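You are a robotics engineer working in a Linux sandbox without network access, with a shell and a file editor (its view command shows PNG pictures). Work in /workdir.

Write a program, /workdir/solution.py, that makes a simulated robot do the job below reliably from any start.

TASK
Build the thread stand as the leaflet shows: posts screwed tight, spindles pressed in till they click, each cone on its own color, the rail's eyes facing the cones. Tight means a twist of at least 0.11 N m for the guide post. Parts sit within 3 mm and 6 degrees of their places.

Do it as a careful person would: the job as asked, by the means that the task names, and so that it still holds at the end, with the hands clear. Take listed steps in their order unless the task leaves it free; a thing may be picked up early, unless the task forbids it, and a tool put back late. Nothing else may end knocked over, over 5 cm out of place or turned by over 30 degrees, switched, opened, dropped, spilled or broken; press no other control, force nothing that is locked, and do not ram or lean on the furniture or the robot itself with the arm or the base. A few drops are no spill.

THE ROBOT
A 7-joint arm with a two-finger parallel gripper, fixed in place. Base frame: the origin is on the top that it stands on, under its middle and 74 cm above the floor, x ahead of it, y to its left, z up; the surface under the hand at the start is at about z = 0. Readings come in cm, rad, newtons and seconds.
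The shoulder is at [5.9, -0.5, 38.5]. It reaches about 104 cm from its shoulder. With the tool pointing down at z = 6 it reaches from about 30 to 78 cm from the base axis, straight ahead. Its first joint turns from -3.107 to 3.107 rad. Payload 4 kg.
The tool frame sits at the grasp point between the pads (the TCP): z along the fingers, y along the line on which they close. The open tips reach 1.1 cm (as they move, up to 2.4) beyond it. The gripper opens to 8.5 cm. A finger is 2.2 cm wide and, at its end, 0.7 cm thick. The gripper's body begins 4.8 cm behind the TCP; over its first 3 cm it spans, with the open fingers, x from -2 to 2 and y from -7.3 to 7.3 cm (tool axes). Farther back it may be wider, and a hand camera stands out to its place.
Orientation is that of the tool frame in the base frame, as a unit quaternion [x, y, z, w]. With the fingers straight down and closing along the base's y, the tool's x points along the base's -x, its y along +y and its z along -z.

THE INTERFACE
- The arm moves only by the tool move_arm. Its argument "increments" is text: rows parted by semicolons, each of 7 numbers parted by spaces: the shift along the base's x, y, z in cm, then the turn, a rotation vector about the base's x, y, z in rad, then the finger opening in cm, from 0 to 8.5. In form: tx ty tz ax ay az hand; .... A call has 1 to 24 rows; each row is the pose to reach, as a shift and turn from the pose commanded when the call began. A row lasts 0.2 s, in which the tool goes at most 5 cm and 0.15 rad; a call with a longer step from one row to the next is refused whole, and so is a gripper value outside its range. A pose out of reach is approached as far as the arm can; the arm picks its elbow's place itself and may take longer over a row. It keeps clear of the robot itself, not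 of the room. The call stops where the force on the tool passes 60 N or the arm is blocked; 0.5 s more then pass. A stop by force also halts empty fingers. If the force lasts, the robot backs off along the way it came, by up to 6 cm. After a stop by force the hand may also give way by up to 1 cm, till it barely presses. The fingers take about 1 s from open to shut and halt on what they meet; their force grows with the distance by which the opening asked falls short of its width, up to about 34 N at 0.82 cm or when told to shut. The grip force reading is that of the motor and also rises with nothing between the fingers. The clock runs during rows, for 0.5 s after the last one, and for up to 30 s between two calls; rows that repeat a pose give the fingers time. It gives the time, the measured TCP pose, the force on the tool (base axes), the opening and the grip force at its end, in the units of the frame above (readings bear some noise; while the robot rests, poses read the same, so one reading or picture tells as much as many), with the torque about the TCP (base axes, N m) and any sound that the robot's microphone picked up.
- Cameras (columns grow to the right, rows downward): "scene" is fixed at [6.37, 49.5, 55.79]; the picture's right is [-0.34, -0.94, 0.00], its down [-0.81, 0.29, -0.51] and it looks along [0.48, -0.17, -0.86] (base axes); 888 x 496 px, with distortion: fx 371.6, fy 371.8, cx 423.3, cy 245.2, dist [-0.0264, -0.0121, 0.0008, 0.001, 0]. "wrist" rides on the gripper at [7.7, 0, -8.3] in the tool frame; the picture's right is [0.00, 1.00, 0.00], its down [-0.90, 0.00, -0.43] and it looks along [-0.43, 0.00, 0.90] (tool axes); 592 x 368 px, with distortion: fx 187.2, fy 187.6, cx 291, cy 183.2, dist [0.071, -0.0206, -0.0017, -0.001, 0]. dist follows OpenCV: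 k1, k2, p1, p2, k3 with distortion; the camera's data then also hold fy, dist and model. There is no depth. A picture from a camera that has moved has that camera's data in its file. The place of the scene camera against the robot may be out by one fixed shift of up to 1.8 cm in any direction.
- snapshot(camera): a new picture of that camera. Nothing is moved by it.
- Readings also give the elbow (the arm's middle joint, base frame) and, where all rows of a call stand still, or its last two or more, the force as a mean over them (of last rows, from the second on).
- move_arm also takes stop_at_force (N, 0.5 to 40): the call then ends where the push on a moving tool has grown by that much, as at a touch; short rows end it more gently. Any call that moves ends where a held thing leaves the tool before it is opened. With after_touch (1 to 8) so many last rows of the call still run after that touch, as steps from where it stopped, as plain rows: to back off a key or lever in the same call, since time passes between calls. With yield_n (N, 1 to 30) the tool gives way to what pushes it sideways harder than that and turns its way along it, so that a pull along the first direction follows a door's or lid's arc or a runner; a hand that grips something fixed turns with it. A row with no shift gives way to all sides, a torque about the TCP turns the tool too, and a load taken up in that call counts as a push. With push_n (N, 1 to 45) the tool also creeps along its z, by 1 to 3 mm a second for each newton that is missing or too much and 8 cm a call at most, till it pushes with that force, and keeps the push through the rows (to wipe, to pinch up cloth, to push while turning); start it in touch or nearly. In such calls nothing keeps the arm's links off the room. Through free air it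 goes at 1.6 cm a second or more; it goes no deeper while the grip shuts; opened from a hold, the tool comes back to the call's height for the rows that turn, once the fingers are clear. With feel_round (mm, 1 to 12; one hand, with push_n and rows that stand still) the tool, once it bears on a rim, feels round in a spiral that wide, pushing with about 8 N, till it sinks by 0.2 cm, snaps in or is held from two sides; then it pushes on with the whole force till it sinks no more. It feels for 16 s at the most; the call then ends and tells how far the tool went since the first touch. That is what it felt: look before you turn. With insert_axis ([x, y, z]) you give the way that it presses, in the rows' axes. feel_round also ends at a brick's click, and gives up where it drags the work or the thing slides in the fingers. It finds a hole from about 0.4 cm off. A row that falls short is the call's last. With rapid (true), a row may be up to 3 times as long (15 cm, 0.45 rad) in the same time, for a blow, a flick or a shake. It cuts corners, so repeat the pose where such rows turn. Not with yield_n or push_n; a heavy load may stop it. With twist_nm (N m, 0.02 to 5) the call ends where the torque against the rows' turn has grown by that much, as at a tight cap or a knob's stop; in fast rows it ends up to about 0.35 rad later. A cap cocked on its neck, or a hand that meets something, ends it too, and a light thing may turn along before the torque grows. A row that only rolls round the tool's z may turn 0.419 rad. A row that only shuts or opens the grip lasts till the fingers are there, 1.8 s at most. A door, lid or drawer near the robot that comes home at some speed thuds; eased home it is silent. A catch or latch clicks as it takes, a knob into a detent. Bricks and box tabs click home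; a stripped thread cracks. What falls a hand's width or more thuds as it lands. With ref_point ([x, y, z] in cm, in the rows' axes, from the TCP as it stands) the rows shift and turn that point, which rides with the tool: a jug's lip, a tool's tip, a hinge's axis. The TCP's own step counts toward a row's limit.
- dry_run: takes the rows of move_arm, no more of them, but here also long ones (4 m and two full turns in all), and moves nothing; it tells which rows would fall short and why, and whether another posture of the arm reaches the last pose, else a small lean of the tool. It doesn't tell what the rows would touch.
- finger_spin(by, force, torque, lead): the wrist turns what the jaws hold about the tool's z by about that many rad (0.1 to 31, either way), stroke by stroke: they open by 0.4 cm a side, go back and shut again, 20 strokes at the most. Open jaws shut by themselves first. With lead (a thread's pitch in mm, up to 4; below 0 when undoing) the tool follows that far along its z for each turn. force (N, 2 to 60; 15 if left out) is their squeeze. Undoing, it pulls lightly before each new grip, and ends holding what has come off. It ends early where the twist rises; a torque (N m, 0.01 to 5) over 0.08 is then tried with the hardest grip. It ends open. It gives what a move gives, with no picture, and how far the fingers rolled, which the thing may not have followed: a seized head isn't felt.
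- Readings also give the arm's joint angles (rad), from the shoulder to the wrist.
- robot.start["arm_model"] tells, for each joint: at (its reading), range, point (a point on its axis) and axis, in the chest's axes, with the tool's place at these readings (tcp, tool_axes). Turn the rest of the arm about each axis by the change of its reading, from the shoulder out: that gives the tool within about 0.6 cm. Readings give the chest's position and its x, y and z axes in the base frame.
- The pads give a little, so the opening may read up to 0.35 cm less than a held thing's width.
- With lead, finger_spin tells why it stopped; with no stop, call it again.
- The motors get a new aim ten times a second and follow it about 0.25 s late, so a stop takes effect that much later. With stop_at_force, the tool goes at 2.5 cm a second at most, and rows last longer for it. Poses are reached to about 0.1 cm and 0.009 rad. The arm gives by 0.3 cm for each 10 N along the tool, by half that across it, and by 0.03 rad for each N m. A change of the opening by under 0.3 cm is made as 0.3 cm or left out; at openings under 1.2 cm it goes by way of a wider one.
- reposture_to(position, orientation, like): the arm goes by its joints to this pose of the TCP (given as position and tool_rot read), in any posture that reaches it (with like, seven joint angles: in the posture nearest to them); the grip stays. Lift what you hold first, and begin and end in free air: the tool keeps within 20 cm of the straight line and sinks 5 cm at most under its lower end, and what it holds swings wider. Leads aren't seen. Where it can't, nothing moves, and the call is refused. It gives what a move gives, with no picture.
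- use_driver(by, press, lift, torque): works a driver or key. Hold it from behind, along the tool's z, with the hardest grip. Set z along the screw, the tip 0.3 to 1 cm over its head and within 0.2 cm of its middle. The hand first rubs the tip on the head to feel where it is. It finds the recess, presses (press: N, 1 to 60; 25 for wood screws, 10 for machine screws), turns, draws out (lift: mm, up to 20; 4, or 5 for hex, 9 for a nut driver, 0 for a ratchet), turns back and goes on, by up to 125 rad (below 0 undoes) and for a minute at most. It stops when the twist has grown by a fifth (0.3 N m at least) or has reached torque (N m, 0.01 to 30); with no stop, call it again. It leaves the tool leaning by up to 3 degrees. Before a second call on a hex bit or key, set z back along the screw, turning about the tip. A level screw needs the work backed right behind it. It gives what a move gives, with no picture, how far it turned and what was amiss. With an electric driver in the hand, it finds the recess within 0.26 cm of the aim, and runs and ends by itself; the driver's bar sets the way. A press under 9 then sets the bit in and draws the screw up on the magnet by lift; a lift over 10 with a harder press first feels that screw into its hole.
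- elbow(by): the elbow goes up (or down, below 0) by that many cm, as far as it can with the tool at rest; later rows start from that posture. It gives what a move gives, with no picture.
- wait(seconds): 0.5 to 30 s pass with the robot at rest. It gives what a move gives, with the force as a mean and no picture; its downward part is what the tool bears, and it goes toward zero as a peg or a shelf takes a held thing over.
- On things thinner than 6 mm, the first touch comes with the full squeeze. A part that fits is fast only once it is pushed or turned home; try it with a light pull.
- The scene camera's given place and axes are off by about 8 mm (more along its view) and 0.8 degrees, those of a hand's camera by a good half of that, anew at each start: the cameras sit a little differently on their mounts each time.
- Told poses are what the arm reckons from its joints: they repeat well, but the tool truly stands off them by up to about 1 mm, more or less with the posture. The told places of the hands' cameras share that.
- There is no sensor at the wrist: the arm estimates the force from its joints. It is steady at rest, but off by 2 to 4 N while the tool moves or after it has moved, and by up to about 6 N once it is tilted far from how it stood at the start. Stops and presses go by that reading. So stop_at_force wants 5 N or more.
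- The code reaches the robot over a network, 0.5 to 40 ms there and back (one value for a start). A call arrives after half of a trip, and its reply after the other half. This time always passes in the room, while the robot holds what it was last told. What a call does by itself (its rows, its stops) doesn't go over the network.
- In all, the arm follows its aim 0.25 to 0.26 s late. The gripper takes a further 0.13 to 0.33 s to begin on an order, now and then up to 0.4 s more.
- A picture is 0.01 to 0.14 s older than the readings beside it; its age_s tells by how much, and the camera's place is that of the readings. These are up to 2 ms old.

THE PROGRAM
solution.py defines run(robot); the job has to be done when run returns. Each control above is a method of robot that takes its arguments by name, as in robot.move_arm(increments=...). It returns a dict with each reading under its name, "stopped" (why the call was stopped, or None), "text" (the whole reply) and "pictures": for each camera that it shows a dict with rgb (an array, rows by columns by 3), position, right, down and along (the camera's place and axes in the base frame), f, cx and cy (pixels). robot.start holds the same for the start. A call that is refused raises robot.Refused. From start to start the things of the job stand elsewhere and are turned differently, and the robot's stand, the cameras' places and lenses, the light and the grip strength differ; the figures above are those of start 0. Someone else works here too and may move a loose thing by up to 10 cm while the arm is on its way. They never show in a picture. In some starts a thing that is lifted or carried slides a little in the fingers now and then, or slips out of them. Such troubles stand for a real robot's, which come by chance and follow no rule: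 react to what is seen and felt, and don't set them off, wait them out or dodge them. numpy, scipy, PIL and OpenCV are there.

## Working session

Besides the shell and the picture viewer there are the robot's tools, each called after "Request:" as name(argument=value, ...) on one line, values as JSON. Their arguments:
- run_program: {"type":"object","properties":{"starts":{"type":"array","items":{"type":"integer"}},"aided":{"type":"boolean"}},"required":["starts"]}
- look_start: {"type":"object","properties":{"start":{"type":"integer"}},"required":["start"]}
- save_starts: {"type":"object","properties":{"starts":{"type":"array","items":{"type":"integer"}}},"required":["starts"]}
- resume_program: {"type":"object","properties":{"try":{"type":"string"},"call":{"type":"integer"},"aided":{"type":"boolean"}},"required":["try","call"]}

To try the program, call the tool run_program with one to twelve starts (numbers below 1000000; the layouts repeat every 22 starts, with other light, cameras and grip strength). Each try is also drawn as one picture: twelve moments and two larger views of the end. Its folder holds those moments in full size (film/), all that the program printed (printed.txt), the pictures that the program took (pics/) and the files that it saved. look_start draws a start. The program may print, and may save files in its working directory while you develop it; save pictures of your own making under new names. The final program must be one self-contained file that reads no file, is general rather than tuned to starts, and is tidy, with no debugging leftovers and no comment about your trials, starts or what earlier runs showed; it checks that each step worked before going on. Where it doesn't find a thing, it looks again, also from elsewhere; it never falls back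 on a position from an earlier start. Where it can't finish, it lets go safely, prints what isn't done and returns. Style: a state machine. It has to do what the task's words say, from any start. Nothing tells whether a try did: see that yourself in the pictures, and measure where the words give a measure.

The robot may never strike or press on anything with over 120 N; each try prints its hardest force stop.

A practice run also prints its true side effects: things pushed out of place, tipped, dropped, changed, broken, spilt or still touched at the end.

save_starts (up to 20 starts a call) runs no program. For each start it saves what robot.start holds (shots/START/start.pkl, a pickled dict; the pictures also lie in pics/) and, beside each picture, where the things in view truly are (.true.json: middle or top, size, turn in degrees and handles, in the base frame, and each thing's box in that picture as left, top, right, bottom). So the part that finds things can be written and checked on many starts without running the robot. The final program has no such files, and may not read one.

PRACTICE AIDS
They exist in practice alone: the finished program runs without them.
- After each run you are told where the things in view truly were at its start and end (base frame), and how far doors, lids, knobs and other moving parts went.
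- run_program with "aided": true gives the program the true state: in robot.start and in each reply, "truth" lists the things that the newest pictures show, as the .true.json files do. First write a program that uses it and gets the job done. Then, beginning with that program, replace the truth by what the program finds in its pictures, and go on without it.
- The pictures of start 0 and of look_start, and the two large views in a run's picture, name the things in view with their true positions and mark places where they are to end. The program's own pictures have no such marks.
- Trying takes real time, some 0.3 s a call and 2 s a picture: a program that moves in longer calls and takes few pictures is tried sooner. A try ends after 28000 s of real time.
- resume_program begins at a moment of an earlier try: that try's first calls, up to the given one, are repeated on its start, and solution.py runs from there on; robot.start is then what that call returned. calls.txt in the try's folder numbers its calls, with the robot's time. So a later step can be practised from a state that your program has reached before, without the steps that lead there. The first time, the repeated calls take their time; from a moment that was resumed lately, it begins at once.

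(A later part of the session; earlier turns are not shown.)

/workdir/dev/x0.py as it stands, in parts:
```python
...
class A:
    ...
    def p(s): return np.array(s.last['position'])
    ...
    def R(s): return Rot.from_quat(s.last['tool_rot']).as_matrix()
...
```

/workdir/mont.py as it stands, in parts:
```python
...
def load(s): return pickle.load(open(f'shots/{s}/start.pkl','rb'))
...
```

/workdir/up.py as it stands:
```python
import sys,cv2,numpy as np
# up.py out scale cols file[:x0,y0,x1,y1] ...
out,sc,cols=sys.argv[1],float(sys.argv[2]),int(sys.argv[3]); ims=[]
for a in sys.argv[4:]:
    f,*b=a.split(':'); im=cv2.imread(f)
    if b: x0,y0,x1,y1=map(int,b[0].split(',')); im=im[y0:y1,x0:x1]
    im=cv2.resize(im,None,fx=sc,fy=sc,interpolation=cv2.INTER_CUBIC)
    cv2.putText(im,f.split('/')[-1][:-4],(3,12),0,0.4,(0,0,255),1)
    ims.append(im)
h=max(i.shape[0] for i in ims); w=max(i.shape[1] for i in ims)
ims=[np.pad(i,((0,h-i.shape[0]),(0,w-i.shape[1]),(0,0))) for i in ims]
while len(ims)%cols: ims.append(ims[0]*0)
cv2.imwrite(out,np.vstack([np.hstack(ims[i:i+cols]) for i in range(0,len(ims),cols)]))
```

View /workdir/v/a.png

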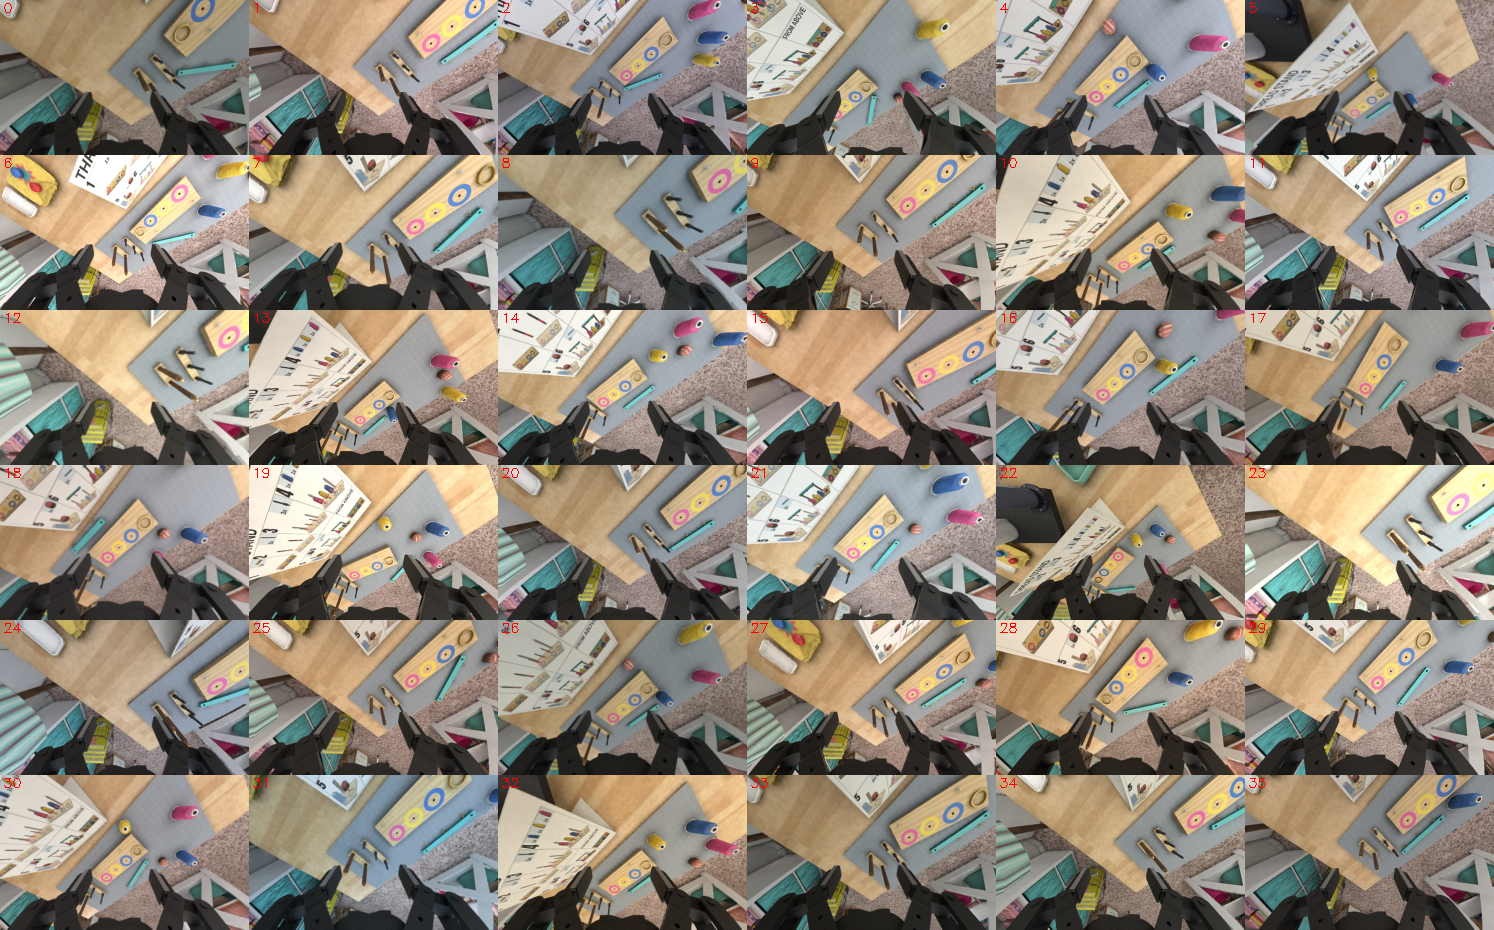

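```bash
cd /workdir; cat > dev/m0.py <<'E'
import numpy as np, cv2, json, glob
from scipy.spatial.transform import Rotation as Rot
from scipy.optimize import least_squares
from scipy.ndimage import map_coordinates, gaussian_filter1d
class V:
    def __init__(s,f):
        s.name=f; j=json.load(open(f[:-4]+'.json')); s.j=j
        s.rgb=cv2.imread(f)[:,:,::-1].astype(np.float32)
        s.p0=np.array(j['position']); R=np.column_stack([j['right'],j['down'],j['along']]); u,_,vt=np.linalg.svd(R); s.R0=u@vt
        s.K=np.array([[j['f'],0,j['cx']],[0,j['fy'],j['cy']],[0,0,1]]); s.d=np.array(j['dist'],float); s.set(np.zeros(6))
    def set(s,c): s.p=s.p0+s.R0@c[:3]; s.R=s.R0@Rot.from_rotvec(c[3:6]).as_matrix()
    def proj(s,P):
        q=(np.asarray(P,float)-s.p)@s.R; x=q[...,0]/q[...,2]; y=q[...,1]/q[...,2]; r=x*x+y*y; k1,k2,p1,p2,_=s.d
        g=1+k1*r+k2*r*r
        return np.stack([s.K[0,0]*(x*g+2*p1*x*y+p2*(r+2*x*x))+s.K[0,2],s.K[1,1]*(y*g+p1*(r+2*y*y)+2*p2*x*y)+s.K[1,2]],-1)
    def ray(s,px):
        u=cv2.undistortPointsIter(np.asarray(px,float).reshape(-1,1,2),s.K,s.d,None,None,(3,50,1e-9)).reshape(-1,2)
        return np.c_[u,np.ones(len(u))]@s.R.T
    def plane(s,px,z):
        d=s.ray(px); return s.p+d*((z-s.p[2])/d[:,2:3])
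def snap(v,px,n,L):
    t=np.arange(-L,L+.01,.25); q=px[:,None]+t[None,:,None]*n[:,None]
    pr=np.stack([map_coordinates(v.rgb[...,c],[q[...,1],q[...,0]],order=1,mode='nearest') for c in range(3)],-1)
    g=np.linalg.norm(gaussian_filter1d(pr,3,axis=1,order=1,mode='nearest'),axis=-1)*4
    i=np.clip(g.argmax(1),1,len(t)-2); k=np.arange(len(px)); a,b,c=g[k,i-1],g[k,i],g[k,i+1]
    o=t[i]+.25*np.clip(.5*(a-c)/(a-2*b+c-1e-9),-1,1)
    ok=(b>8)&(abs(o)<L-.7)&(px[:,0]>5)&(px[:,0]<586)&(px[:,1]>5)&(px[:,1]<362)&(pr.max(-1).min(1)>90)
    return px+o[:,None]*n,ok
def ortho(v,c,yaw,z,w,h,s=20):
    a,b=np.meshgrid((np.arange(w*s)-w*s/2)/s,-(np.arange(h*s)-h*s/2)/s)
    P=np.stack([c[0]+a*np.cos(yaw)-b*np.sin(yaw),c[1]+a*np.sin(yaw)+b*np.cos(yaw),a*0+z],-1)
    q=v.proj(P).astype(np.float32); return cv2.remap(v.rgb,q[...,0],q[...,1],cv2.INTER_CUBIC)
E
cat > dev/ba0.py <<'E'
from m0 import *
vs=[V(f) for f in sorted(glob.glob('../runs/005_start5/pics/*wrist.png'))][1:]
c=np.array([40.4,43.0]); yaw=np.radians(135)
im=np.vstack([ortho(vs[i],c,yaw,3.3,40,18) for i in (1,4)])
for k in range(0,800,20): im[:, k]=im[:,k]*.8
for k in range(0,720,20): im[k]=im[k]*.8
cv2.imwrite('../v/a.png',im[:,:,::-1])
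E
cd dev; python3 ba0.py
```

```text
[ WARN:0@2.041] global loadsave.cpp:1063 imwrite_ Unsupported depth image for selected encoder is fallbacked to CV_8U.
```

View /workdir/v/a.png

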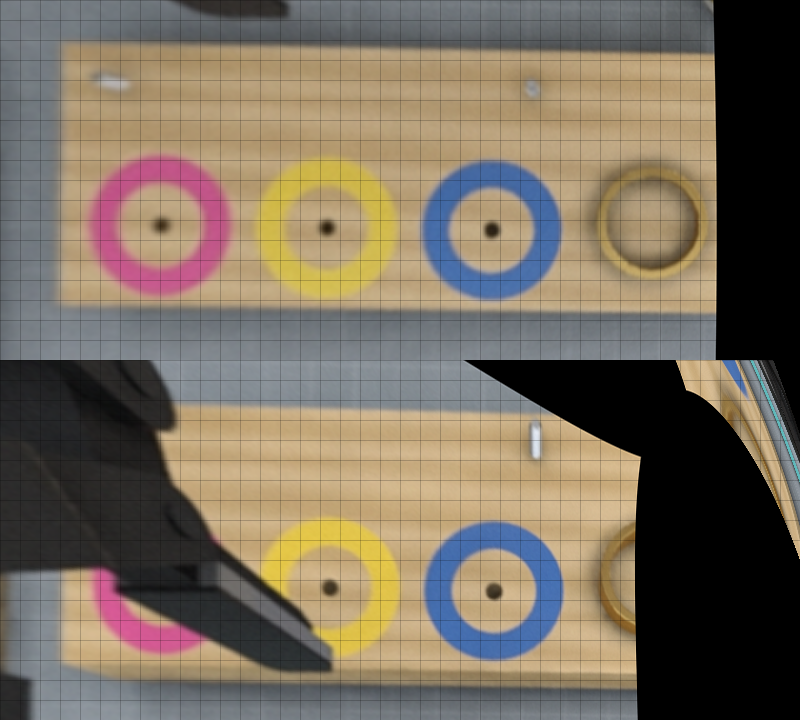

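```bash
cd /workdir/dev; cat > ba0.py <<'E'
from m0 import *
import pickle
vs=[V(f) for f in sorted(glob.glob('../runs/005_start5/pics/*wrist.png'))][1:]
# x: cal6, bx,by,yaw,z, pitch, ro, ri, dpitch
x=np.r_[np.zeros(6),40.4,43.0,np.radians(134),3.3,8.2,3.45,2.12,0, 0,0,0,0]
x[6:8]+=np.array([[np.cos(x[8]),-np.sin(x[8])],[np.sin(x[8]),np.cos(x[8])]])@[-3.65,-2.4]
th=np.linspace(0,2*np.pi,48,endpoint=False)
def model(x,dth=0):
    P=[]
    for k in(-1,0,1):
        for r in x[11:13]:
            P.append(np.c_[k*x[10]+(k==0)*x[13]+r*np.cos(th+dth),r*np.sin(th+dth),0*th])
    return np.vstack(P)@Rot.from_rotvec([0,0,x[8]]).as_matrix().T+[x[6],x[7],x[9]]
for free in (14,18):
  for L in (5,3,2.5,2.5):
    obs=[]
    for v in vs:
        v.set(x[:6]); P=model(x); px=v.proj(P); t=v.proj(model(x,.01))-px; n=np.c_[t[:,1],-t[:,0]]; n/=np.linalg.norm(n,axis=1)[:,None]
        e,ok=snap(v,px,n,L); q=(P-v.p)@v.R; ok&=(q[:,2]>3)&(np.hypot(q[:,0],q[:,1])<1.7*q[:,2])&(q[:,2]<40)
        obs.append((e,n,ok))
    def res(y,split=False):
        xx=x.copy(); xx[:free]=y; r=[]
        for v,(e,n,ok) in zip(vs,obs):
            v.set(xx[:6]); v.K[0,0]=v.j['f']+xx[14]; v.K[1,1]=v.j['fy']+xx[15]; v.K[0,2]=v.j['cx']+xx[16]; v.K[1,2]=v.j['cy']+xx[17]
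            r.append(((v.proj(model(xx))-e)*n).sum(1)[ok])
        return r if split else np.concatenate(r)
    x[:free]=least_squares(res,x[:free],loss='cauchy',f_scale=.4).x
  print(np.round(x,3),np.degrees(x[8])); print([(len(r),round(float(np.median(abs(r))),2)) for r in res(x[:free],True) if len(r)])
  if free==14: pickle.dump(x.copy(),open('cal5.pkl','wb'))
E
python3 ba0.py
```

```text
[ 1.5000e-01  4.5000e-02 -4.8200e-01  6.0000e-03  2.0000e-03 -7.0000e-03
  4.4617e+01  4.2450e+01  2.3480e+00  3.7510e+00  8.2270e+00  3.4720e+00
  2.1170e+00 -1.0000e-03  0.0000e+00  0.0000e+00  0.0000e+00  0.0000e+00] 134.52230016038976
[(263, 0.15), (288, 0.13), (248, 0.2), (205, 0.22), (202, 0.15), (154, 0.51), (130, 0.13), (56, 0.32), (51, 0.33), (165, 0.24), (56, 0.42), (68, 0.14)]
[ 9.2000e-02  2.7000e-02 -5.4700e-01  7.0000e-03  2.0000e-03 -7.0000e-03
  4.4599e+01  4.2447e+01  2.3480e+00  3.7070e+00  8.2260e+00  3.4710e+00
  2.1130e+00 -1.0000e-03  1.6700e+00  6.7100e-01 -3.8800e-01 -3.1700e-01] 134.5439821989211
[(259, 0.15), (288, 0.12), (248, 0.24), (205, 0.2), (201, 0.14), (152, 0.24), (130, 0.12), (56, 0.17), (52, 0.49), (163, 0.16), (55, 0.1), (68, 0.14)]
```

```bash
cd /workdir/dev; cat >> m0.py <<'E'
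def side(v,c,z0,z1,w,s=40,ax=np.array([0,0,1.])):
    c=np.array([c[0],c[1],0.]) if len(c)==2 else np.array(c)
    u=np.cross(ax,v.p-c); u/=np.linalg.norm(u)
    a,b=np.meshgrid((np.arange(int(w*s))-w*s/2)/s,z1-np.arange(int((z1-z0)*s))/s)
    q=v.proj(c+a[...,None]*u+b[...,None]*ax).astype(np.float32); im=cv2.remap(v.rgb,q[...,0],q[...,1],cv2.INTER_CUBIC)
    for k in range(int(np.ceil(z0)),int(z1)+1):
        r=min(int((z1-k)*s),len(im)-1); im[r,:8]=(255,0,0); im[r,::4]=(255,0,0); cv2.putText(im,str(k),(8,r+4),0,.35,(255,0,0),1)
    for k in range(-int(w/2),int(w/2)+1): im[::4,min(int(w*s/2+k*s),im.shape[1]-1)]=(0,255,0)
    return im
def save(f,ims,gamma=1):
    h=max(i.shape[0] for i in ims); im=np.hstack([np.pad(i,((0,h-i.shape[0]),(0,4),(0,0))) for i in ims])
    cv2.imwrite(f,(np.clip(im/255,0,1)**gamma*255).astype(np.uint8)[:,:,::-1])
E
cat > g1.py <<'E'
from m0 import *
import pickle
x=pickle.load(open('cal5.pkl','rb'))
vs={f.split('/')[-1][:3]:V(f) for f in sorted(glob.glob('../runs/005_start5/pics/*wrist.png'))}
for v in vs.values(): v.set(x[:6])
ims=[side(vs['028'],[61.0,15.6],0,19,4),side(vs['028'],[54.7,22.0],0,12,4),side(vs['020'],[54.7,22.0],0,12,4),side(vs['009'],[19.2,48.0],0,12,7),side(vs['009'],[44.6,70.8],0,7,6)]
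save('../v/a.png',ims,.7)
R=Rot.from_rotvec([0,0,x[8]]).as_matrix()
def grid(im,s):
    im[::s]*=.7; im[:,::s]*=.7; return im
c=np.array([x[6],x[7],0])
ims=[grid(ortho(vs[k],c+R@[px,py,0],x[8],z,w,w,40),40) for k,px,py,z,w in (('007',-10,7,3.72,4),('017',-10,7,3.72,4),('020',-10,7,3.72,4),('012',10,7,3.72,4),('014',10,7,3.72,4),('005',10,7,3.72,4),('005',16,0,3.72,8),('034',16,0,4.5,8))]
save('../v/b.png',ims)
ims=[grid(ortho(vs[k],[51.8,54.2],np.radians(135),2.6,26,6,40),40) for k in ('012','034')]
save('../v/c.png',[np.vstack(ims)])
a,b=cv2.imread('../v/b.png'),cv2.imread('../v/c.png'); w=max(a.shape[1],b.shape[1])
cv2.imwrite('../v/b.png',np.vstack([np.pad(i,((0,0),(0,w-i.shape[1]),(0,0))) for i in (a,b)]))
E
python3 g1.py
```

```text
(no output)
```

View /workdir/v/a.png

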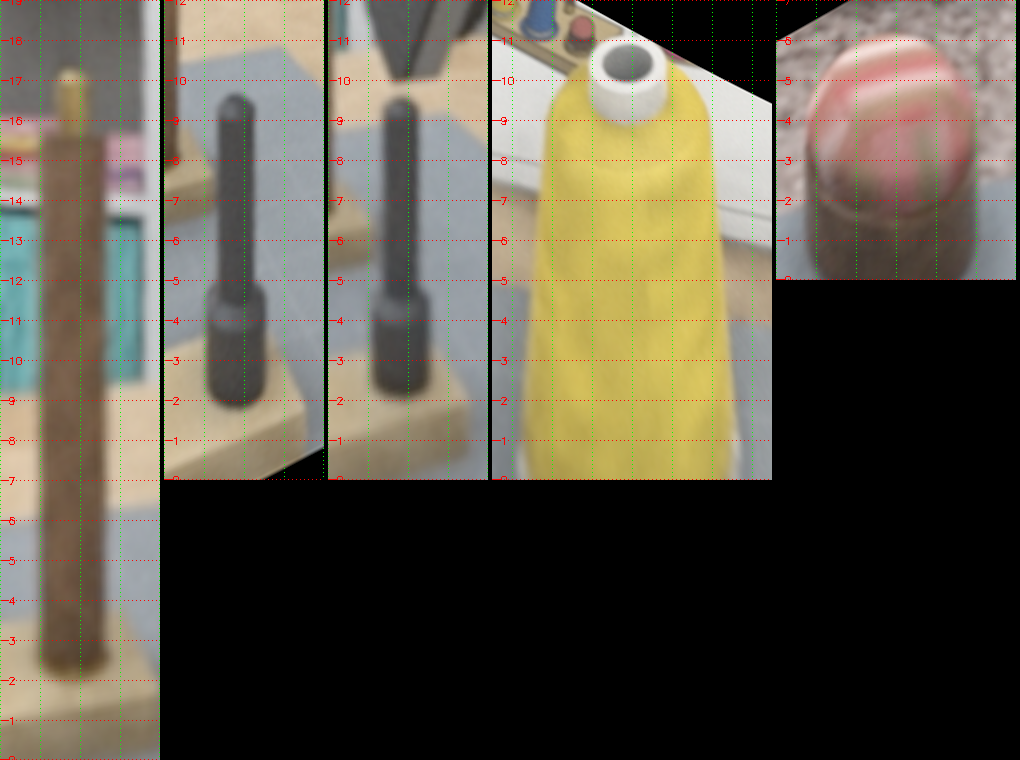

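View /workdir/v/b.png

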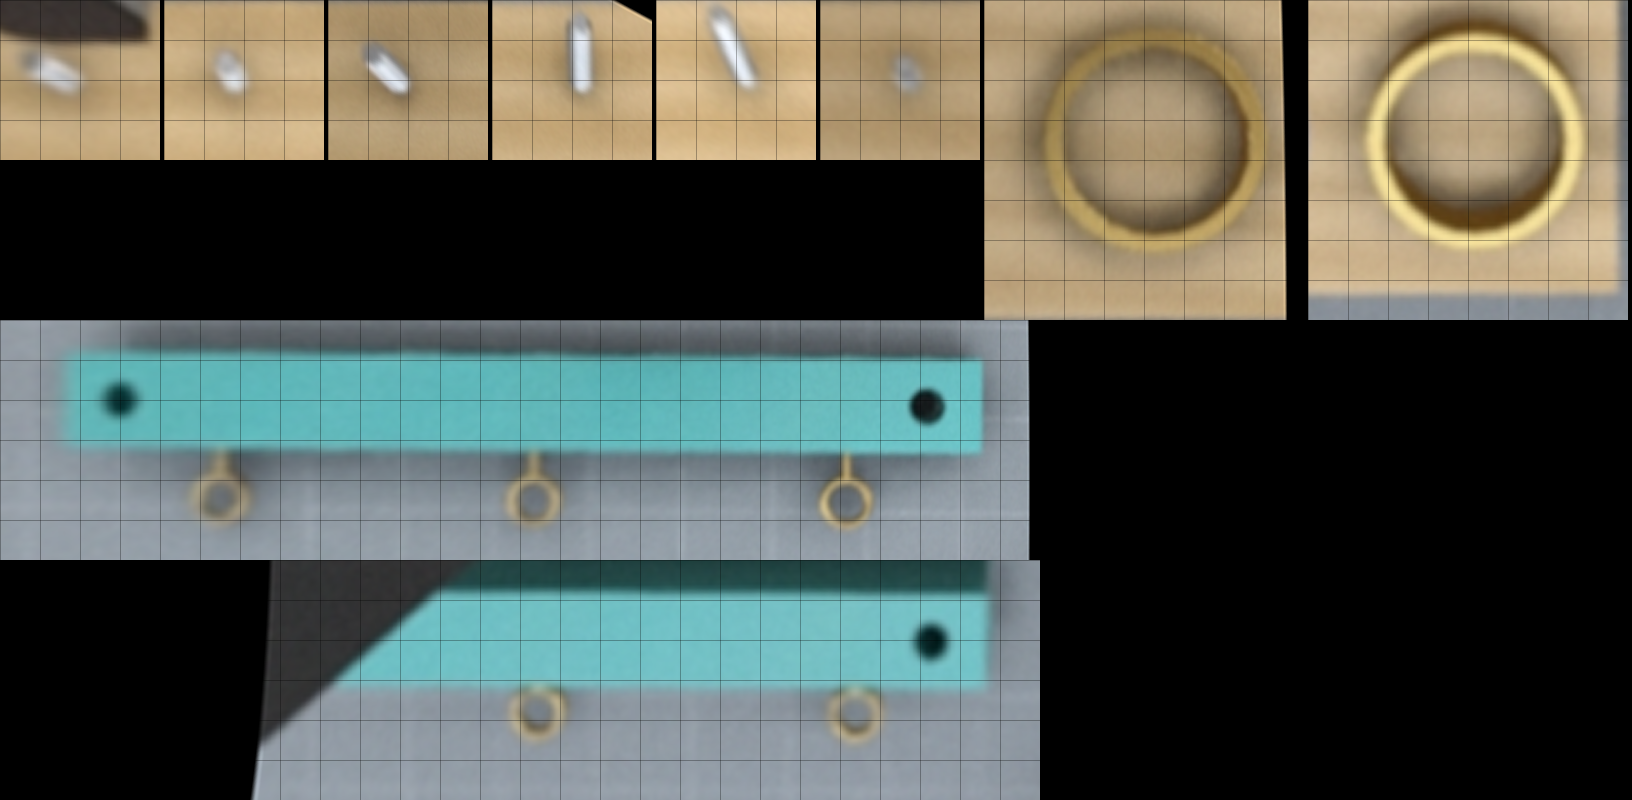

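```bash
cd /workdir; cat > dev/x0.py <<'E'
import numpy as np, time, pickle, os
from scipy.spatial.transform import Rotation as Rot
D=np.radians
np.set_printoptions(suppress=True,precision=3)
def tool_R(yaw, pitch=0.0):
    R=np.column_stack([[np.cos(yaw),np.sin(yaw),0],[np.sin(yaw),-np.cos(yaw),0],[0,0,-1.]])
    return R@Rot.from_rotvec([0,pitch,0]).as_matrix()
class A:
    def __init__(s,robot,hand=8.5):
        s.r=robot; s.last=robot.start; s.hand=hand
    @property
    def p(s): return np.array(s.last['position'])
    @property
    def R(s): return Rot.from_quat(s.last['tool_rot']).as_matrix()
    def say(s,tag,r=None):
        if r is not None: s.last=r
        r=s.last
        extra={k:v for k,v in r.items() if k not in('text','pictures','truth','position','stopped','time_s','tool_rot','contact_force','wrist_torque','grip_width','grip_force','joint angles','elbow','chest position','chest axes') and not k.startswith('joints allow')}
        print(tag,r['time_s'],r['position'],'F',r['contact_force'],'T',r['wrist_torque'],'w',r['grip_width'],r['grip_force'],r['stopped'] or '',extra or '')
    def go(s,p,R=None,hand=None,step=3.0,astep=0.14,hold=0,quiet=False,**kw):
        if hand is not None: s.hand=hand
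        R=s.R if R is None else R
        while True:
            d=np.array(p)-s.p; w=Rot.from_matrix(R@s.R.T).as_rotvec()
            n=max(1,int(np.ceil(max(np.linalg.norm(d)/step,np.linalg.norm(w)/astep))))
            m=min(n,24)
            rows=';'.join(' '.join(f'{v:.4f}' for v in [*(d*k/n),*(w*k/n),s.hand]) for k in (list(range(1,m+1))+[m]*hold)[:24])
            s.last=s.r.move_arm(increments=rows,**kw)
            if m==n or s.last['stopped']: break
        if not quiet: s.say(f'go err {s.p-p} {Rot.from_matrix(s.R@R.T).as_rotvec()}')
        return s.last
    def fine(s,p,R,n=3):
        s.go(p,R,quiet=True)
        for i in range(n): s.go(p,R,quiet=i<n-1)
    def still(s,n=1,hand=None,**kw):
        if hand is not None: s.hand=hand
        s.last=s.r.move_arm(increments=';'.join([f'0 0 0 0 0 0 {s.hand}']*n),**kw); s.say('still')
    def rel(s,d,n=1,**kw):
        s.last=s.r.move_arm(increments=';'.join(' '.join(f'{v*k/n:.4f}' for v in d)+f' 0 0 0 {s.hand}' for k in range(1,n+1)),**kw); s.say(f'rel {d}')
    def snap(s,c='wrist'): return s.r.snapshot(camera=c)
BY=D(134.53); BO=np.array([44.6,42.45,3.72])
def B(x,y,z=0): return BO+Rot.from_rotvec([0,0,BY]).apply([x,y,z])
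E
cat dev/x0.py > solution.py; cat >> solution.py <<'E'
def run(robot):
    a=A(robot)
    a.go([45,35,32],tool_R(D(120)))
    R=tool_R(D(45))
    a.go([61.0,15.6,25],R,hand=4)
    for i in range(4): a.go([61.0,15.6,25],R)
    a.go([61.0,15.6,14.0],R)
    for i in range(3): a.go([61.0,15.6,14.0],R)
    a.snap()
    a.still(hand=0); a.snap()
    a.rel([0,0,5],5); a.snap()
    a.rel([0,0,7],5)
    s=B(-10.2,6.95)
    a.fine(s+[0,0,12.7+2.2],R); a.snap(); a.snap('scene')
    a.rel([0,0,-2.2],11,stop_at_force=6); a.snap()
    a.say('wait',robot.wait(seconds=.5))
    r=robot.finger_spin(by=6.28,lead=1.0,torque=0.15); a.say('spin',r); print(r['text']); a.snap()
E
cat > show.sh <<'E'
#!/bin/bash
# last run dir
ls -d /workdir/runs/* | sort -V | tail -1
E
chmod +x show.sh
```

```text
(no output)
```

Request:
run_program(starts=[5], aided=true)

```text
start 5: the program ran to its end; ended at 46 s after 27 calls; force stops 0; side effects: none; picture: runs/006_start5/film.png
truly, at the start (base frame, cm): thread stand base middle [40.4, 43.0, 3.2], turned 135.0 degrees; quilting cone middle [21.9, 84.9, 6.0], turned -129.0 degrees; quilting cone middle [19.2, 48.0, 6.0], turned 109.0 degrees; quilting cone middle [36.1, 72.3, 6.0], turned -151.0 degrees; thread guide rail middle [51.8, 54.2, 2.0], turned 135.0 degrees; round pincushion middle [44.6, 70.8, 3.4], turned 144.0 degrees; cone spindle middle [65.4, 32.6, 5.6], turned -45.0 degrees; cone spindle middle [60.1, 27.3, 5.6], turned -45.0 degrees; cone spindle middle [54.7, 22.0, 5.6], turned -45.0 degrees; guide post middle [67.5, 22.0, 9.3], turned -45.0 degrees; guide post middle [61.0, 15.6, 9.3], turned -45.0 degrees; thread stand leaflet middle [14.4, 28.8, 13.3], turned 129.0 degrees
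truly, at the end (base frame, cm): thread stand base middle [40.4, 43.0, 3.2], turned 135.0 degrees; quilting cone middle [21.9, 84.9, 6.0], turned -129.0 degrees; quilting cone middle [19.2, 48.0, 6.0], turned 109.0 degrees; quilting cone middle [36.1, 72.3, 6.0], turned -151.0 degrees; thread guide rail middle [51.8, 54.2, 2.0], turned 135.0 degrees; round pincushion middle [44.6, 70.8, 3.4], turned 144.0 degrees; cone spindle middle [65.4, 32.6, 5.6], turned -45.0 degrees; cone spindle middle [60.1, 27.3, 5.6], turned -45.0 degrees; cone spindle middle [54.7, 22.1, 5.6], turned -47.0 degrees; guide post middle [67.5, 22.0, 9.3], turned -45.0 degrees; guide post middle [51.2, 40.0, 4.8], turned 124.0 degrees; thread stand project board middle [43.6, 46.2, 1.4], turned 135.0 degrees; thread stand leaflet middle [14.4, 28.8, 13.3], turned 129.0 degrees
003] 7.0 [60.99, 15.63, 25.02] F [-0.1, -1.2, 0.3] T [0.13, -0.19, 0.25] w 4.0 0.1  
go err [ 0.1  -0.08 -0.07] [ 0.003  0.003 -0.004] 7.8 [61.1, 15.52, 24.93] F [-1.5, -1.6, 0.4] T [0.25, -0.27, 0.15] w 4.0 0.0  
go err [-0.1   0.08  0.09] [ 0.003  0.003 -0.004] 8.5 [60.9, 15.68, 25.09] F [0.3, -1.6, 0.0] T [0.29, -0.12, -0.06] w 4.0 0.1  
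go err [ 0.04 -0.03  0.03] [-0.005  0.002  0.005] 9.8 [61.04, 15.57, 14.03] F [-0.1, -0.8, 0.8] T [0.11, 0.02, 0.1] w 4.0 0.0  
go err [-0.03  0.04  0.01] [ 0.    -0.006 -0.004] 10.5 [60.97, 15.64, 14.01] F [0.7, -1.4, 0.2] T [0.18, -0.07, 0.16] w 4.0 0.0  
go err [ 0.02 -0.06 -0.12] [0.003 0.003 0.003] 11.2 [61.02, 15.54, 13.88] F [0.7, -0.6, 0.6] T [-0.05, -0.23, 0.13] w 4.0 0.0  
go err [-0.04  0.03  0.09] [ 0.003 -0.001  0.003] 11.9 [60.96, 15.63, 14.09] F [1.4, -1.1, -0.2] T [0.31, 0.0, 0.1] w 4.0 0.1  
still 13.4 [61.0, 15.61, 14.09] F [1.2, -1.8, -0.3] T [0.13, -0.14, 0.0] w 1.81 35.8  {'mean force': [1.27, -1.53, -0.41]}
rel [0, 0, 5] 14.9 [60.97, 15.65, 19.08] F [0.4, 0.3, -2.0] T [-0.06, -0.21, 0.09] w 1.81 35.6  
rel [0, 0, 7] 16.5 [60.98, 15.61, 26.13] F [0.1, -0.7, -1.7] T [0.19, -0.16, 0.06] w 1.81 36.1  
go err [-0.019  0.025  0.07 ] [0.    0.004 0.   ] 20.7 [46.78, 30.33, 18.69] F [-0.6, -0.3, -1.7] T [0.02, -0.27, 0.07] w 1.81 35.6  
rel [0, 0, -2.2] 22.6 [46.84, 30.31, 17.89] F [-0.2, -1.0, 1.0] T [0.17, -0.46, 0.28] w 1.81 35.9 stopped in row 7: the force on the tool changed by as much as was asked; the commanded pose now lies on the row's line, as far along as the tool got {'stopped in row 7': "the force on the tool changed by as much as was asked; the commanded pose now lies on the row's line, as far along as the tool got"}
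wait 23.6 [46.85, 30.31, 17.89] F [-0.2, -0.9, 1.1] T [0.18, -0.45, 0.27] w 1.81 36.2  {'mean force': [-0.15, -0.95, 1.11]}
spin 46.4 [46.97, 30.36, 17.61] F [-0.1, -0.7, 0.4] T [0.28, -0.24, 0.18] w 0.0 29.1 the grip shut on nothing {'mean force': [-0.08, -0.69, 0.46], 'fingers rolled': 3.665, 'strokes': 2}
time_s: 46.4
position: [46.97, 30.36, 17.61]
tool_rot: [0.991, 0.131, -0.001, 0.001]
contact_force: [-0.1, -0.7, 0.4]
mean force: [-0.08, -0.69, 0.46]
wrist_torque: [0.28, -0.24, 0.18]
grip_width: 0.0
grip_force: 29.1
joint angles: [0.908, 0.756, 0.447, 1.602, -0.393, 0.876, -0.049]
elbow: [24.4, 22.51, 68.89]
chest position: [-0.0, -0.02, 38.48]
chest axes: [[1.0, 0.0, 0.0], [0.0, 1.0, 0.0], [0.0, 0.0, 1.0]]
fingers rolled: 3.665
strokes: 2
stopped: the grip shut on nothing
```

```bash
cd /workdir; R=$(./show.sh); head -7 $R/printed.txt | cut -c1-110; ls $R/pics/*.png; F=($(ls $R/pics/*wrist.png | tail -n +2)); python3 up.py v/a.png 2 6 $(for f in ${F[@]}; do echo $f:220,90,360,340; done)
```

```text
go err [ 0.07  0.05 -0.02] [ 0.001  0.006 -0.002] 3.1 [45.07, 35.05, 31.98] F [-0.5, -1.9, -0.7] T [0.25, -0.3
go err [ 0.01 -0.05  0.  ] [-0.002  0.006  0.   ] 5.6 [61.01, 15.55, 25.0] F [-1.2, -1.1, -0.4] T [0.2, -0.2, 
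go err [-0.07  0.   -0.02] [-0.008 -0.008  0.002] 6.3 [60.93, 15.6, 24.98] F [-0.2, -1.5, 0.4] T [0.28, -0.23,
go err [-0.01  0.03  0.02] [ 0.001 -0.002  0.003] 7.0 [60.99, 15.63, 25.02] F [-0.1, -1.2, 0.3] T [0.13, -0.19
go err [ 0.1  -0.08 -0.07] [ 0.003  0.003 -0.004] 7.8 [61.1, 15.52, 24.93] F [-1.5, -1.6, 0.4] T [0.25, -0.27,
go err [-0.1   0.08  0.09] [ 0.003  0.003 -0.004] 8.5 [60.9, 15.68, 25.09] F [0.3, -1.6, 0.0] T [0.29, -0.12, 
go err [ 0.04 -0.03  0.03] [-0.005  0.002  0.005] 9.8 [61.04, 15.57, 14.03] F [-0.1, -0.8, 0.8] T [0.11, 0.02,
/workdir/runs/006_start5/pics/000_scene.png
/workdir/runs/006_start5/pics/000_wrist.png
/workdir/runs/006_start5/pics/013_wrist.png
/workdir/runs/006_start5/pics/015_wrist.png
/workdir/runs/006_start5/pics/017_wrist.png
/workdir/runs/006_start5/pics/024_wrist.png
/workdir/runs/006_start5/pics/025_scene.png
/workdir/runs/006_start5/pics/027_wrist.png
/workdir/runs/006_start5/pics/031_wrist.png
```

View /workdir/v/a.png

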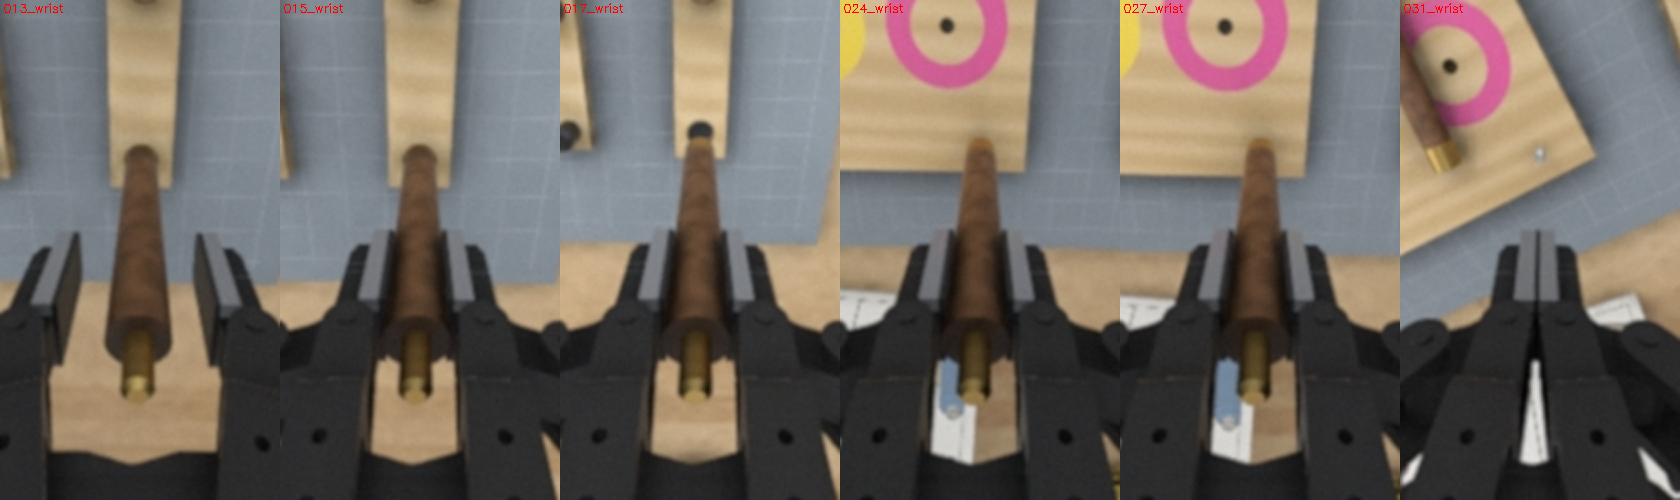

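```bash
cd /workdir; cat dev/x0.py > solution.py; cat >> solution.py <<'E'
def run(robot):
    a=A(robot,0)
    def t(rows):
        p,R=a.p,a.R
        a.last=robot.move_arm(increments=rows); print(rows[:40],'|',a.p-p,Rot.from_matrix(a.R@R.T).as_rotvec(),a.last['contact_force'][2])
    for i in range(2): t('0 0 0 0 0 0 0')
    for i in range(2): t('0.001 0 0 0 0 0 0')
    for i in range(3): t('0.01 0 0 0 0 0 0')
    for i in range(3): t('0.03 0 0 0 0 0 0')
    for i in range(3): t('-0.05 0 0 0 0 0 0')
    for i in range(3): t('0 0 0.2 0 0 0 0;0 0 0 0 0 0 0')
    for i in range(2): t('0 0 0 0 0 0.01 0')
    a.fine(B(-10.2,6.95)+[0,0,12.79+1.8],tool_R(D(45)),1)
    a.rel([0,0,-1.2],6,stop_at_force=6)
    r=robot.move_arm(increments='0 0 0 0 0 0 0;0 0 0 0 0 0 0',push_n=10,feel_round=4); a.say('feel',r); a.snap()
    a.say('wait',robot.wait(seconds=.5))
E
```

```text
(no output)
```

```bash
cd /workdir; cat runs/006_start5/calls.txt | tr '\n' ';'
```

```text
1 3.1 s move_arm;2 5.6 s move_arm;3 6.3 s move_arm;4 7.0 s move_arm;5 7.8 s move_arm;6 8.5 s move_arm;7 9.8 s move_arm;8 10.5 s move_arm;9 11.2 s move_arm;10 11.9 s move_arm;11 11.9 s snapshot;12 13.4 s move_arm;13 13.4 s snapshot;14 14.9 s move_arm;15 14.9 s snapshot;16 16.5 s move_arm;17 18.6 s move_arm;18 19.3 s move_arm;19 20.0 s move_arm;20 20.7 s move_arm;21 20.7 s snapshot;22 20.7 s snapshot;23 22.6 s move_arm;24 22.6 s snapshot;25 23.6 s wait;26 46.4 s finger_spin;27 46.4 s snapshot;
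```

Request:
resume_program(try="runs/006_start5", call=21, aided=true)

```text
start 5: the program ran to its end; ended at 56 s after 24 calls; force stops 0; side effects: stand post2 is still touched; picture: runs/007_start5/film.png
truly, at the start (base frame, cm): thread stand base middle [40.4, 43.0, 3.2], turned 135.0 degrees; quilting cone middle [21.9, 84.9, 6.0], turned -129.0 degrees; quilting cone middle [19.2, 48.0, 6.0], turned 109.0 degrees; quilting cone middle [36.1, 72.3, 6.0], turned -151.0 degrees; thread guide rail middle [51.8, 54.2, 2.0], turned 135.0 degrees; round pincushion middle [44.6, 70.8, 3.4], turned 144.0 degrees; cone spindle middle [65.4, 32.6, 5.6], turned -45.0 degrees; cone spindle middle [60.1, 27.3, 5.6], turned -45.0 degrees; cone spindle middle [54.7, 22.0, 5.6], turned -45.0 degrees; guide post middle [67.5, 22.0, 9.3], turned -45.0 degrees; guide post middle [61.0, 15.6, 9.3], turned -45.0 degrees; thread stand leaflet middle [14.4, 28.8, 13.3], turned 129.0 degrees
truly, at the end (base frame, cm): thread stand base middle [40.4, 42.9, 3.2], turned 134.0 degrees; quilting cone middle [21.9, 84.9, 6.0], turned -129.0 degrees; quilting cone middle [19.2, 48.0, 6.0], turned 109.0 degrees; quilting cone middle [36.1, 72.3, 6.0], turned -151.0 degrees; thread guide rail middle [51.8, 54.2, 2.0], turned 135.0 degrees; round pincushion middle [44.6, 70.8, 3.4], turned 144.0 degrees; cone spindle middle [65.4, 32.6, 5.6], turned -45.0 degrees; cone spindle middle [60.1, 27.3, 5.6], turned -45.0 degrees; cone spindle middle [54.7, 22.1, 5.6], turned -47.0 degrees; guide post middle [67.5, 22.0, 9.3], turned -45.0 degrees; guide post middle [46.6, 30.1, 12.3], turned -46.0 degrees; thread stand project board middle [43.6, 46.2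, 1.4], turned 135.0 degrees; thread stand leaflet middle [14.4, 28.8, 13.3], turned 129.0 degrees
0 0 0 0 0 0 0 | [ 0.   -0.01 -0.02] [0.    0.    0.003] -1.2
0 0 0 0 0 0 0 | [0. 0. 0.] [0. 0. 0.] -1.2
0.001 0 0 0 0 0 0 | [0. 0. 0.] [0. 0. 0.] -1.3
0.001 0 0 0 0 0 0 | [0. 0. 0.] [0. 0. 0.] -1.2
0.01 0 0 0 0 0 0 | [0. 0. 0.] [0. 0. 0.] -1.2
0.01 0 0 0 0 0 0 | [ 0.08  0.06 -0.05] [0. 0. 0.] -1.2
0.01 0 0 0 0 0 0 | [0.   0.01 0.01] [0. 0. 0.] -1.2
0.03 0 0 0 0 0 0 | [0. 0. 0.] [0. 0. 0.] -1.2
0.03 0 0 0 0 0 0 | [0. 0. 0.] [0. 0. 0.] -1.2
0.03 0 0 0 0 0 0 | [ 0.06 -0.12 -0.01] [-0.     0.    -0.002] -1.6
-0.05 0 0 0 0 0 0 | [ 0.02  0.02 -0.01] [ 0.    -0.     0.002] -0.9
-0.05 0 0 0 0 0 0 | [-0.07  0.    0.02] [0. 0. 0.] -0.9
-0.05 0 0 0 0 0 0 | [ 0.    0.   -0.01] [0. 0. 0.] -0.9
0 0 0.2 0 0 0 0;0 0 0 0 0 0 0 | [-0.09  0.02  0.03] [-0.     0.    -0.002] 0.0
0 0 0.2 0 0 0 0;0 0 0 0 0 0 0 | [ 0.02  0.   -0.08] [ 0.    -0.     0.002] 0.6
0 0 0.2 0 0 0 0;0 0 0 0 0 0 0 | [0.01 0.01 0.11] [0. 0. 0.] -0.3
0 0 0 0 0 0.01 0 | [ 0.    0.01 -0.04] [0.    0.    0.009] -0.1
0 0 0 0 0 0.01 0 | [-0.02 -0.01 -0.03] [ 0.    -0.     0.009] -0.4
go err [0.041 0.005 0.   ] [-0.003  0.001  0.005] 35.7 [46.84, 30.31, 18.31] F [0.8, -1.5, -0.6] T [0.24, -0.06, 0.16] w 1.81 36.2  
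rel [0, 0, -1.2] 37.3 [46.78, 30.31, 17.87] F [1.5, -1.5, 0.2] T [0.33, 0.14, 0.22] w 1.81 35.7 stopped in row 5: the force on the tool changed by as much as was asked; the commanded pose now lies on the row's line, as far along as the tool got {'stopped in row 5': "the force on the tool changed by as much as was asked; the commanded pose now lies on the row's line, as far along as the tool got"}
feel 54.8 [46.56, 30.02, 17.08] F [-2.8, 9.6, 4.9] T [0.06, -0.29, 0.17] w 1.81 35.6  {'mean force': [-0.4, -1.09, 6.81], 'the tool went since the first touch': [-0.13, -0.2, -0.03]}
wait 55.8 [46.56, 30.02, 17.08] F [-2.9, 9.5, 4.8] T [0.08, -0.3, 0.17] w 1.81 35.4  {'mean force': [-2.82, 9.53, 4.78]}
```

```bash
cd /workdir; cat dev/x0.py > solution.py; cat >> solution.py <<'E'
def run(robot):
    a=A(robot,0)
    a.rel([0,0,-0.6],3)
    r=robot.move_arm(increments=';'.join(['0 0 0 0 0 0 0']*8),push_n=6); a.say('push',r)
    for i in range(5):
        r=robot.finger_spin(by=15,lead=1.0,torque=0.16); a.say('spin',r); print([ (t['centre'],t['yaw']) for t in r.get('truth',[]) if 'post' in t['name']])
        r=a.snap(); print([ (t['centre'],t['yaw'],t['tilt']) for t in r.get('truth',[]) if 'post' in t['name'] or 'base' in t['name']])
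        if a.last['stopped']: break
E
```

```text
(no output)
```

Request:
resume_program(try="runs/006_start5", call=21, aided=true)

```text
start 5: the program ran to its end; ended at 151 s after 6 calls; force stops 0; side effects: none; picture: runs/008_start5/film.png
truly, at the start (base frame, cm): thread stand base middle [40.4, 43.0, 3.2], turned 135.0 degrees; quilting cone middle [21.9, 84.9, 6.0], turned -129.0 degrees; quilting cone middle [19.2, 48.0, 6.0], turned 109.0 degrees; quilting cone middle [36.1, 72.3, 6.0], turned -151.0 degrees; thread guide rail middle [51.8, 54.2, 2.0], turned 135.0 degrees; round pincushion middle [44.6, 70.8, 3.4], turned 144.0 degrees; cone spindle middle [65.4, 32.6, 5.6], turned -45.0 degrees; cone spindle middle [60.1, 27.3, 5.6], turned -45.0 degrees; cone spindle middle [54.7, 22.0, 5.6], turned -45.0 degrees; guide post middle [67.5, 22.0, 9.3], turned -45.0 degrees; guide post middle [61.0, 15.6, 9.3], turned -45.0 degrees; thread stand leaflet middle [14.4, 28.8, 13.3], turned 129.0 degrees
truly, at the end (base frame, cm): thread stand base middle [40.4, 43.0, 3.2], turned 135.0 degrees; quilting cone middle [21.9, 84.9, 6.0], turned -129.0 degrees; quilting cone middle [19.2, 48.0, 6.0], turned 109.0 degrees; quilting cone middle [36.1, 72.3, 6.0], turned -151.0 degrees; thread guide rail middle [51.8, 54.3, 2.0], turned 135.0 degrees; round pincushion middle [44.6, 70.9, 3.4], turned 144.0 degrees; cone spindle middle [65.4, 32.6, 5.6], turned -45.0 degrees; cone spindle middle [60.1, 27.3, 5.6], turned -45.0 degrees; cone spindle middle [54.7, 22.1, 5.6], turned -47.0 degrees; guide post middle [67.5, 22.0, 9.3], turned -45.0 degrees; guide post middle [46.7, 30.3, 11.9], turned -141.0 degrees; thread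 stand project board middle [43.6, 46.2, 1.4], turned 135.0 degrees; thread stand leaflet middle [14.4, 28.8, 13.3], turned 129.0 degrees
rel [0, 0, -0.6] 21.8 [46.81, 30.37, 18.03] F [-0.8, -1.7, 0.2] T [0.41, -0.45, 0.45] w 1.81 35.8  
push 23.9 [46.86, 30.37, 17.87] F [-1.7, -1.3, 5.4] T [0.23, -0.23, 0.29] w 1.81 35.9  {'mean force': [-1.5, -1.5, 4.68]}
spin 85.0 [46.67, 30.33, 17.06] F [0.5, -2.0, -0.7] T [0.46, -0.21, 0.13] w 2.65 0.1  {'mean force': [0.37, -1.85, -0.69], 'fingers rolled': 14.992, 'strokes': 6}
[([67.5, 22.0, 9.3], -45.0), ([46.7, 30.2, 12.1], 174.0)]
[([40.4, 43.0, 3.2], 135.0, 0), ([67.5, 22.0, 9.3], -45.0, 0), ([46.7, 30.2, 12.1], 174.0, 0)]
spin 150.5 [46.63, 30.23, 16.92] F [-0.6, -1.6, -0.4] T [0.24, -0.14, 0.0] w 2.76 0.0 the twist at the wrist rose to the torque asked for {'mean force': [-0.63, -1.5, -0.44], 'fingers rolled': 11.781, 'strokes': 6}
[([67.5, 22.0, 9.3], -45.0), ([46.7, 30.3, 11.9], -141.0)]
[([40.4, 43.0, 3.2], 135.0, 0), ([67.5, 22.0, 9.3], -45.0, 0), ([46.7, 30.3, 11.9], -141.0, 0)]
```

```bash
cd /workdir; cat dev/x0.py > solution.py; cat >> solution.py <<'E'
def run(robot):
    a=A(robot,2.76)
    def tr():
        r=a.snap(); print('   ',[ (t['centre'],t['yaw'],t['tilt']) for t in r.get('truth',[]) if ('post' in t['name'] and t['centre'][2]>10) or 'base' in t['name']])
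    a.still(hand=0); tr()
    for tw in (0.08,0.12,0.2):
        r=robot.move_arm(increments=';'.join(f'0 0 0 0 0 {-0.02*k} 0' for k in range(1,25)),twist_nm=tw); a.say(f'tw {tw}',r); print(r['joint angles'][6]); tr()
        a.still(hand=2.8); a.say('w',robot.wait(seconds=.5));a.still(hand=0)
    for tq in (0.2,0.3,0.45):
        r=robot.finger_spin(by=3,lead=1.0,torque=tq); a.say(f'spin {tq}',r); tr()
    a.hand=3
    a.rel([0,0,8],4)
    def t(rows):
        p,R,q=a.p,a.R,np.array(a.last['joint angles'])
        a.last=robot.move_arm(increments=rows); print(rows[:22],'|',a.p-p,Rot.from_matrix(a.R@R.T).as_rotvec(),np.round((a.last['joint angles']-q)*1000).astype(int))
    for i in range(10): t('0 0 0.2 0 0 0 3')
    for i in range(6): t('0.05 0 0 0 0 0 3')
    for i in range(6): t('0 0 0 0.003 0 0 3')
    for i in range(4): t('0 0 2 0 0 0 3')
E
```

```text
(no output)
```

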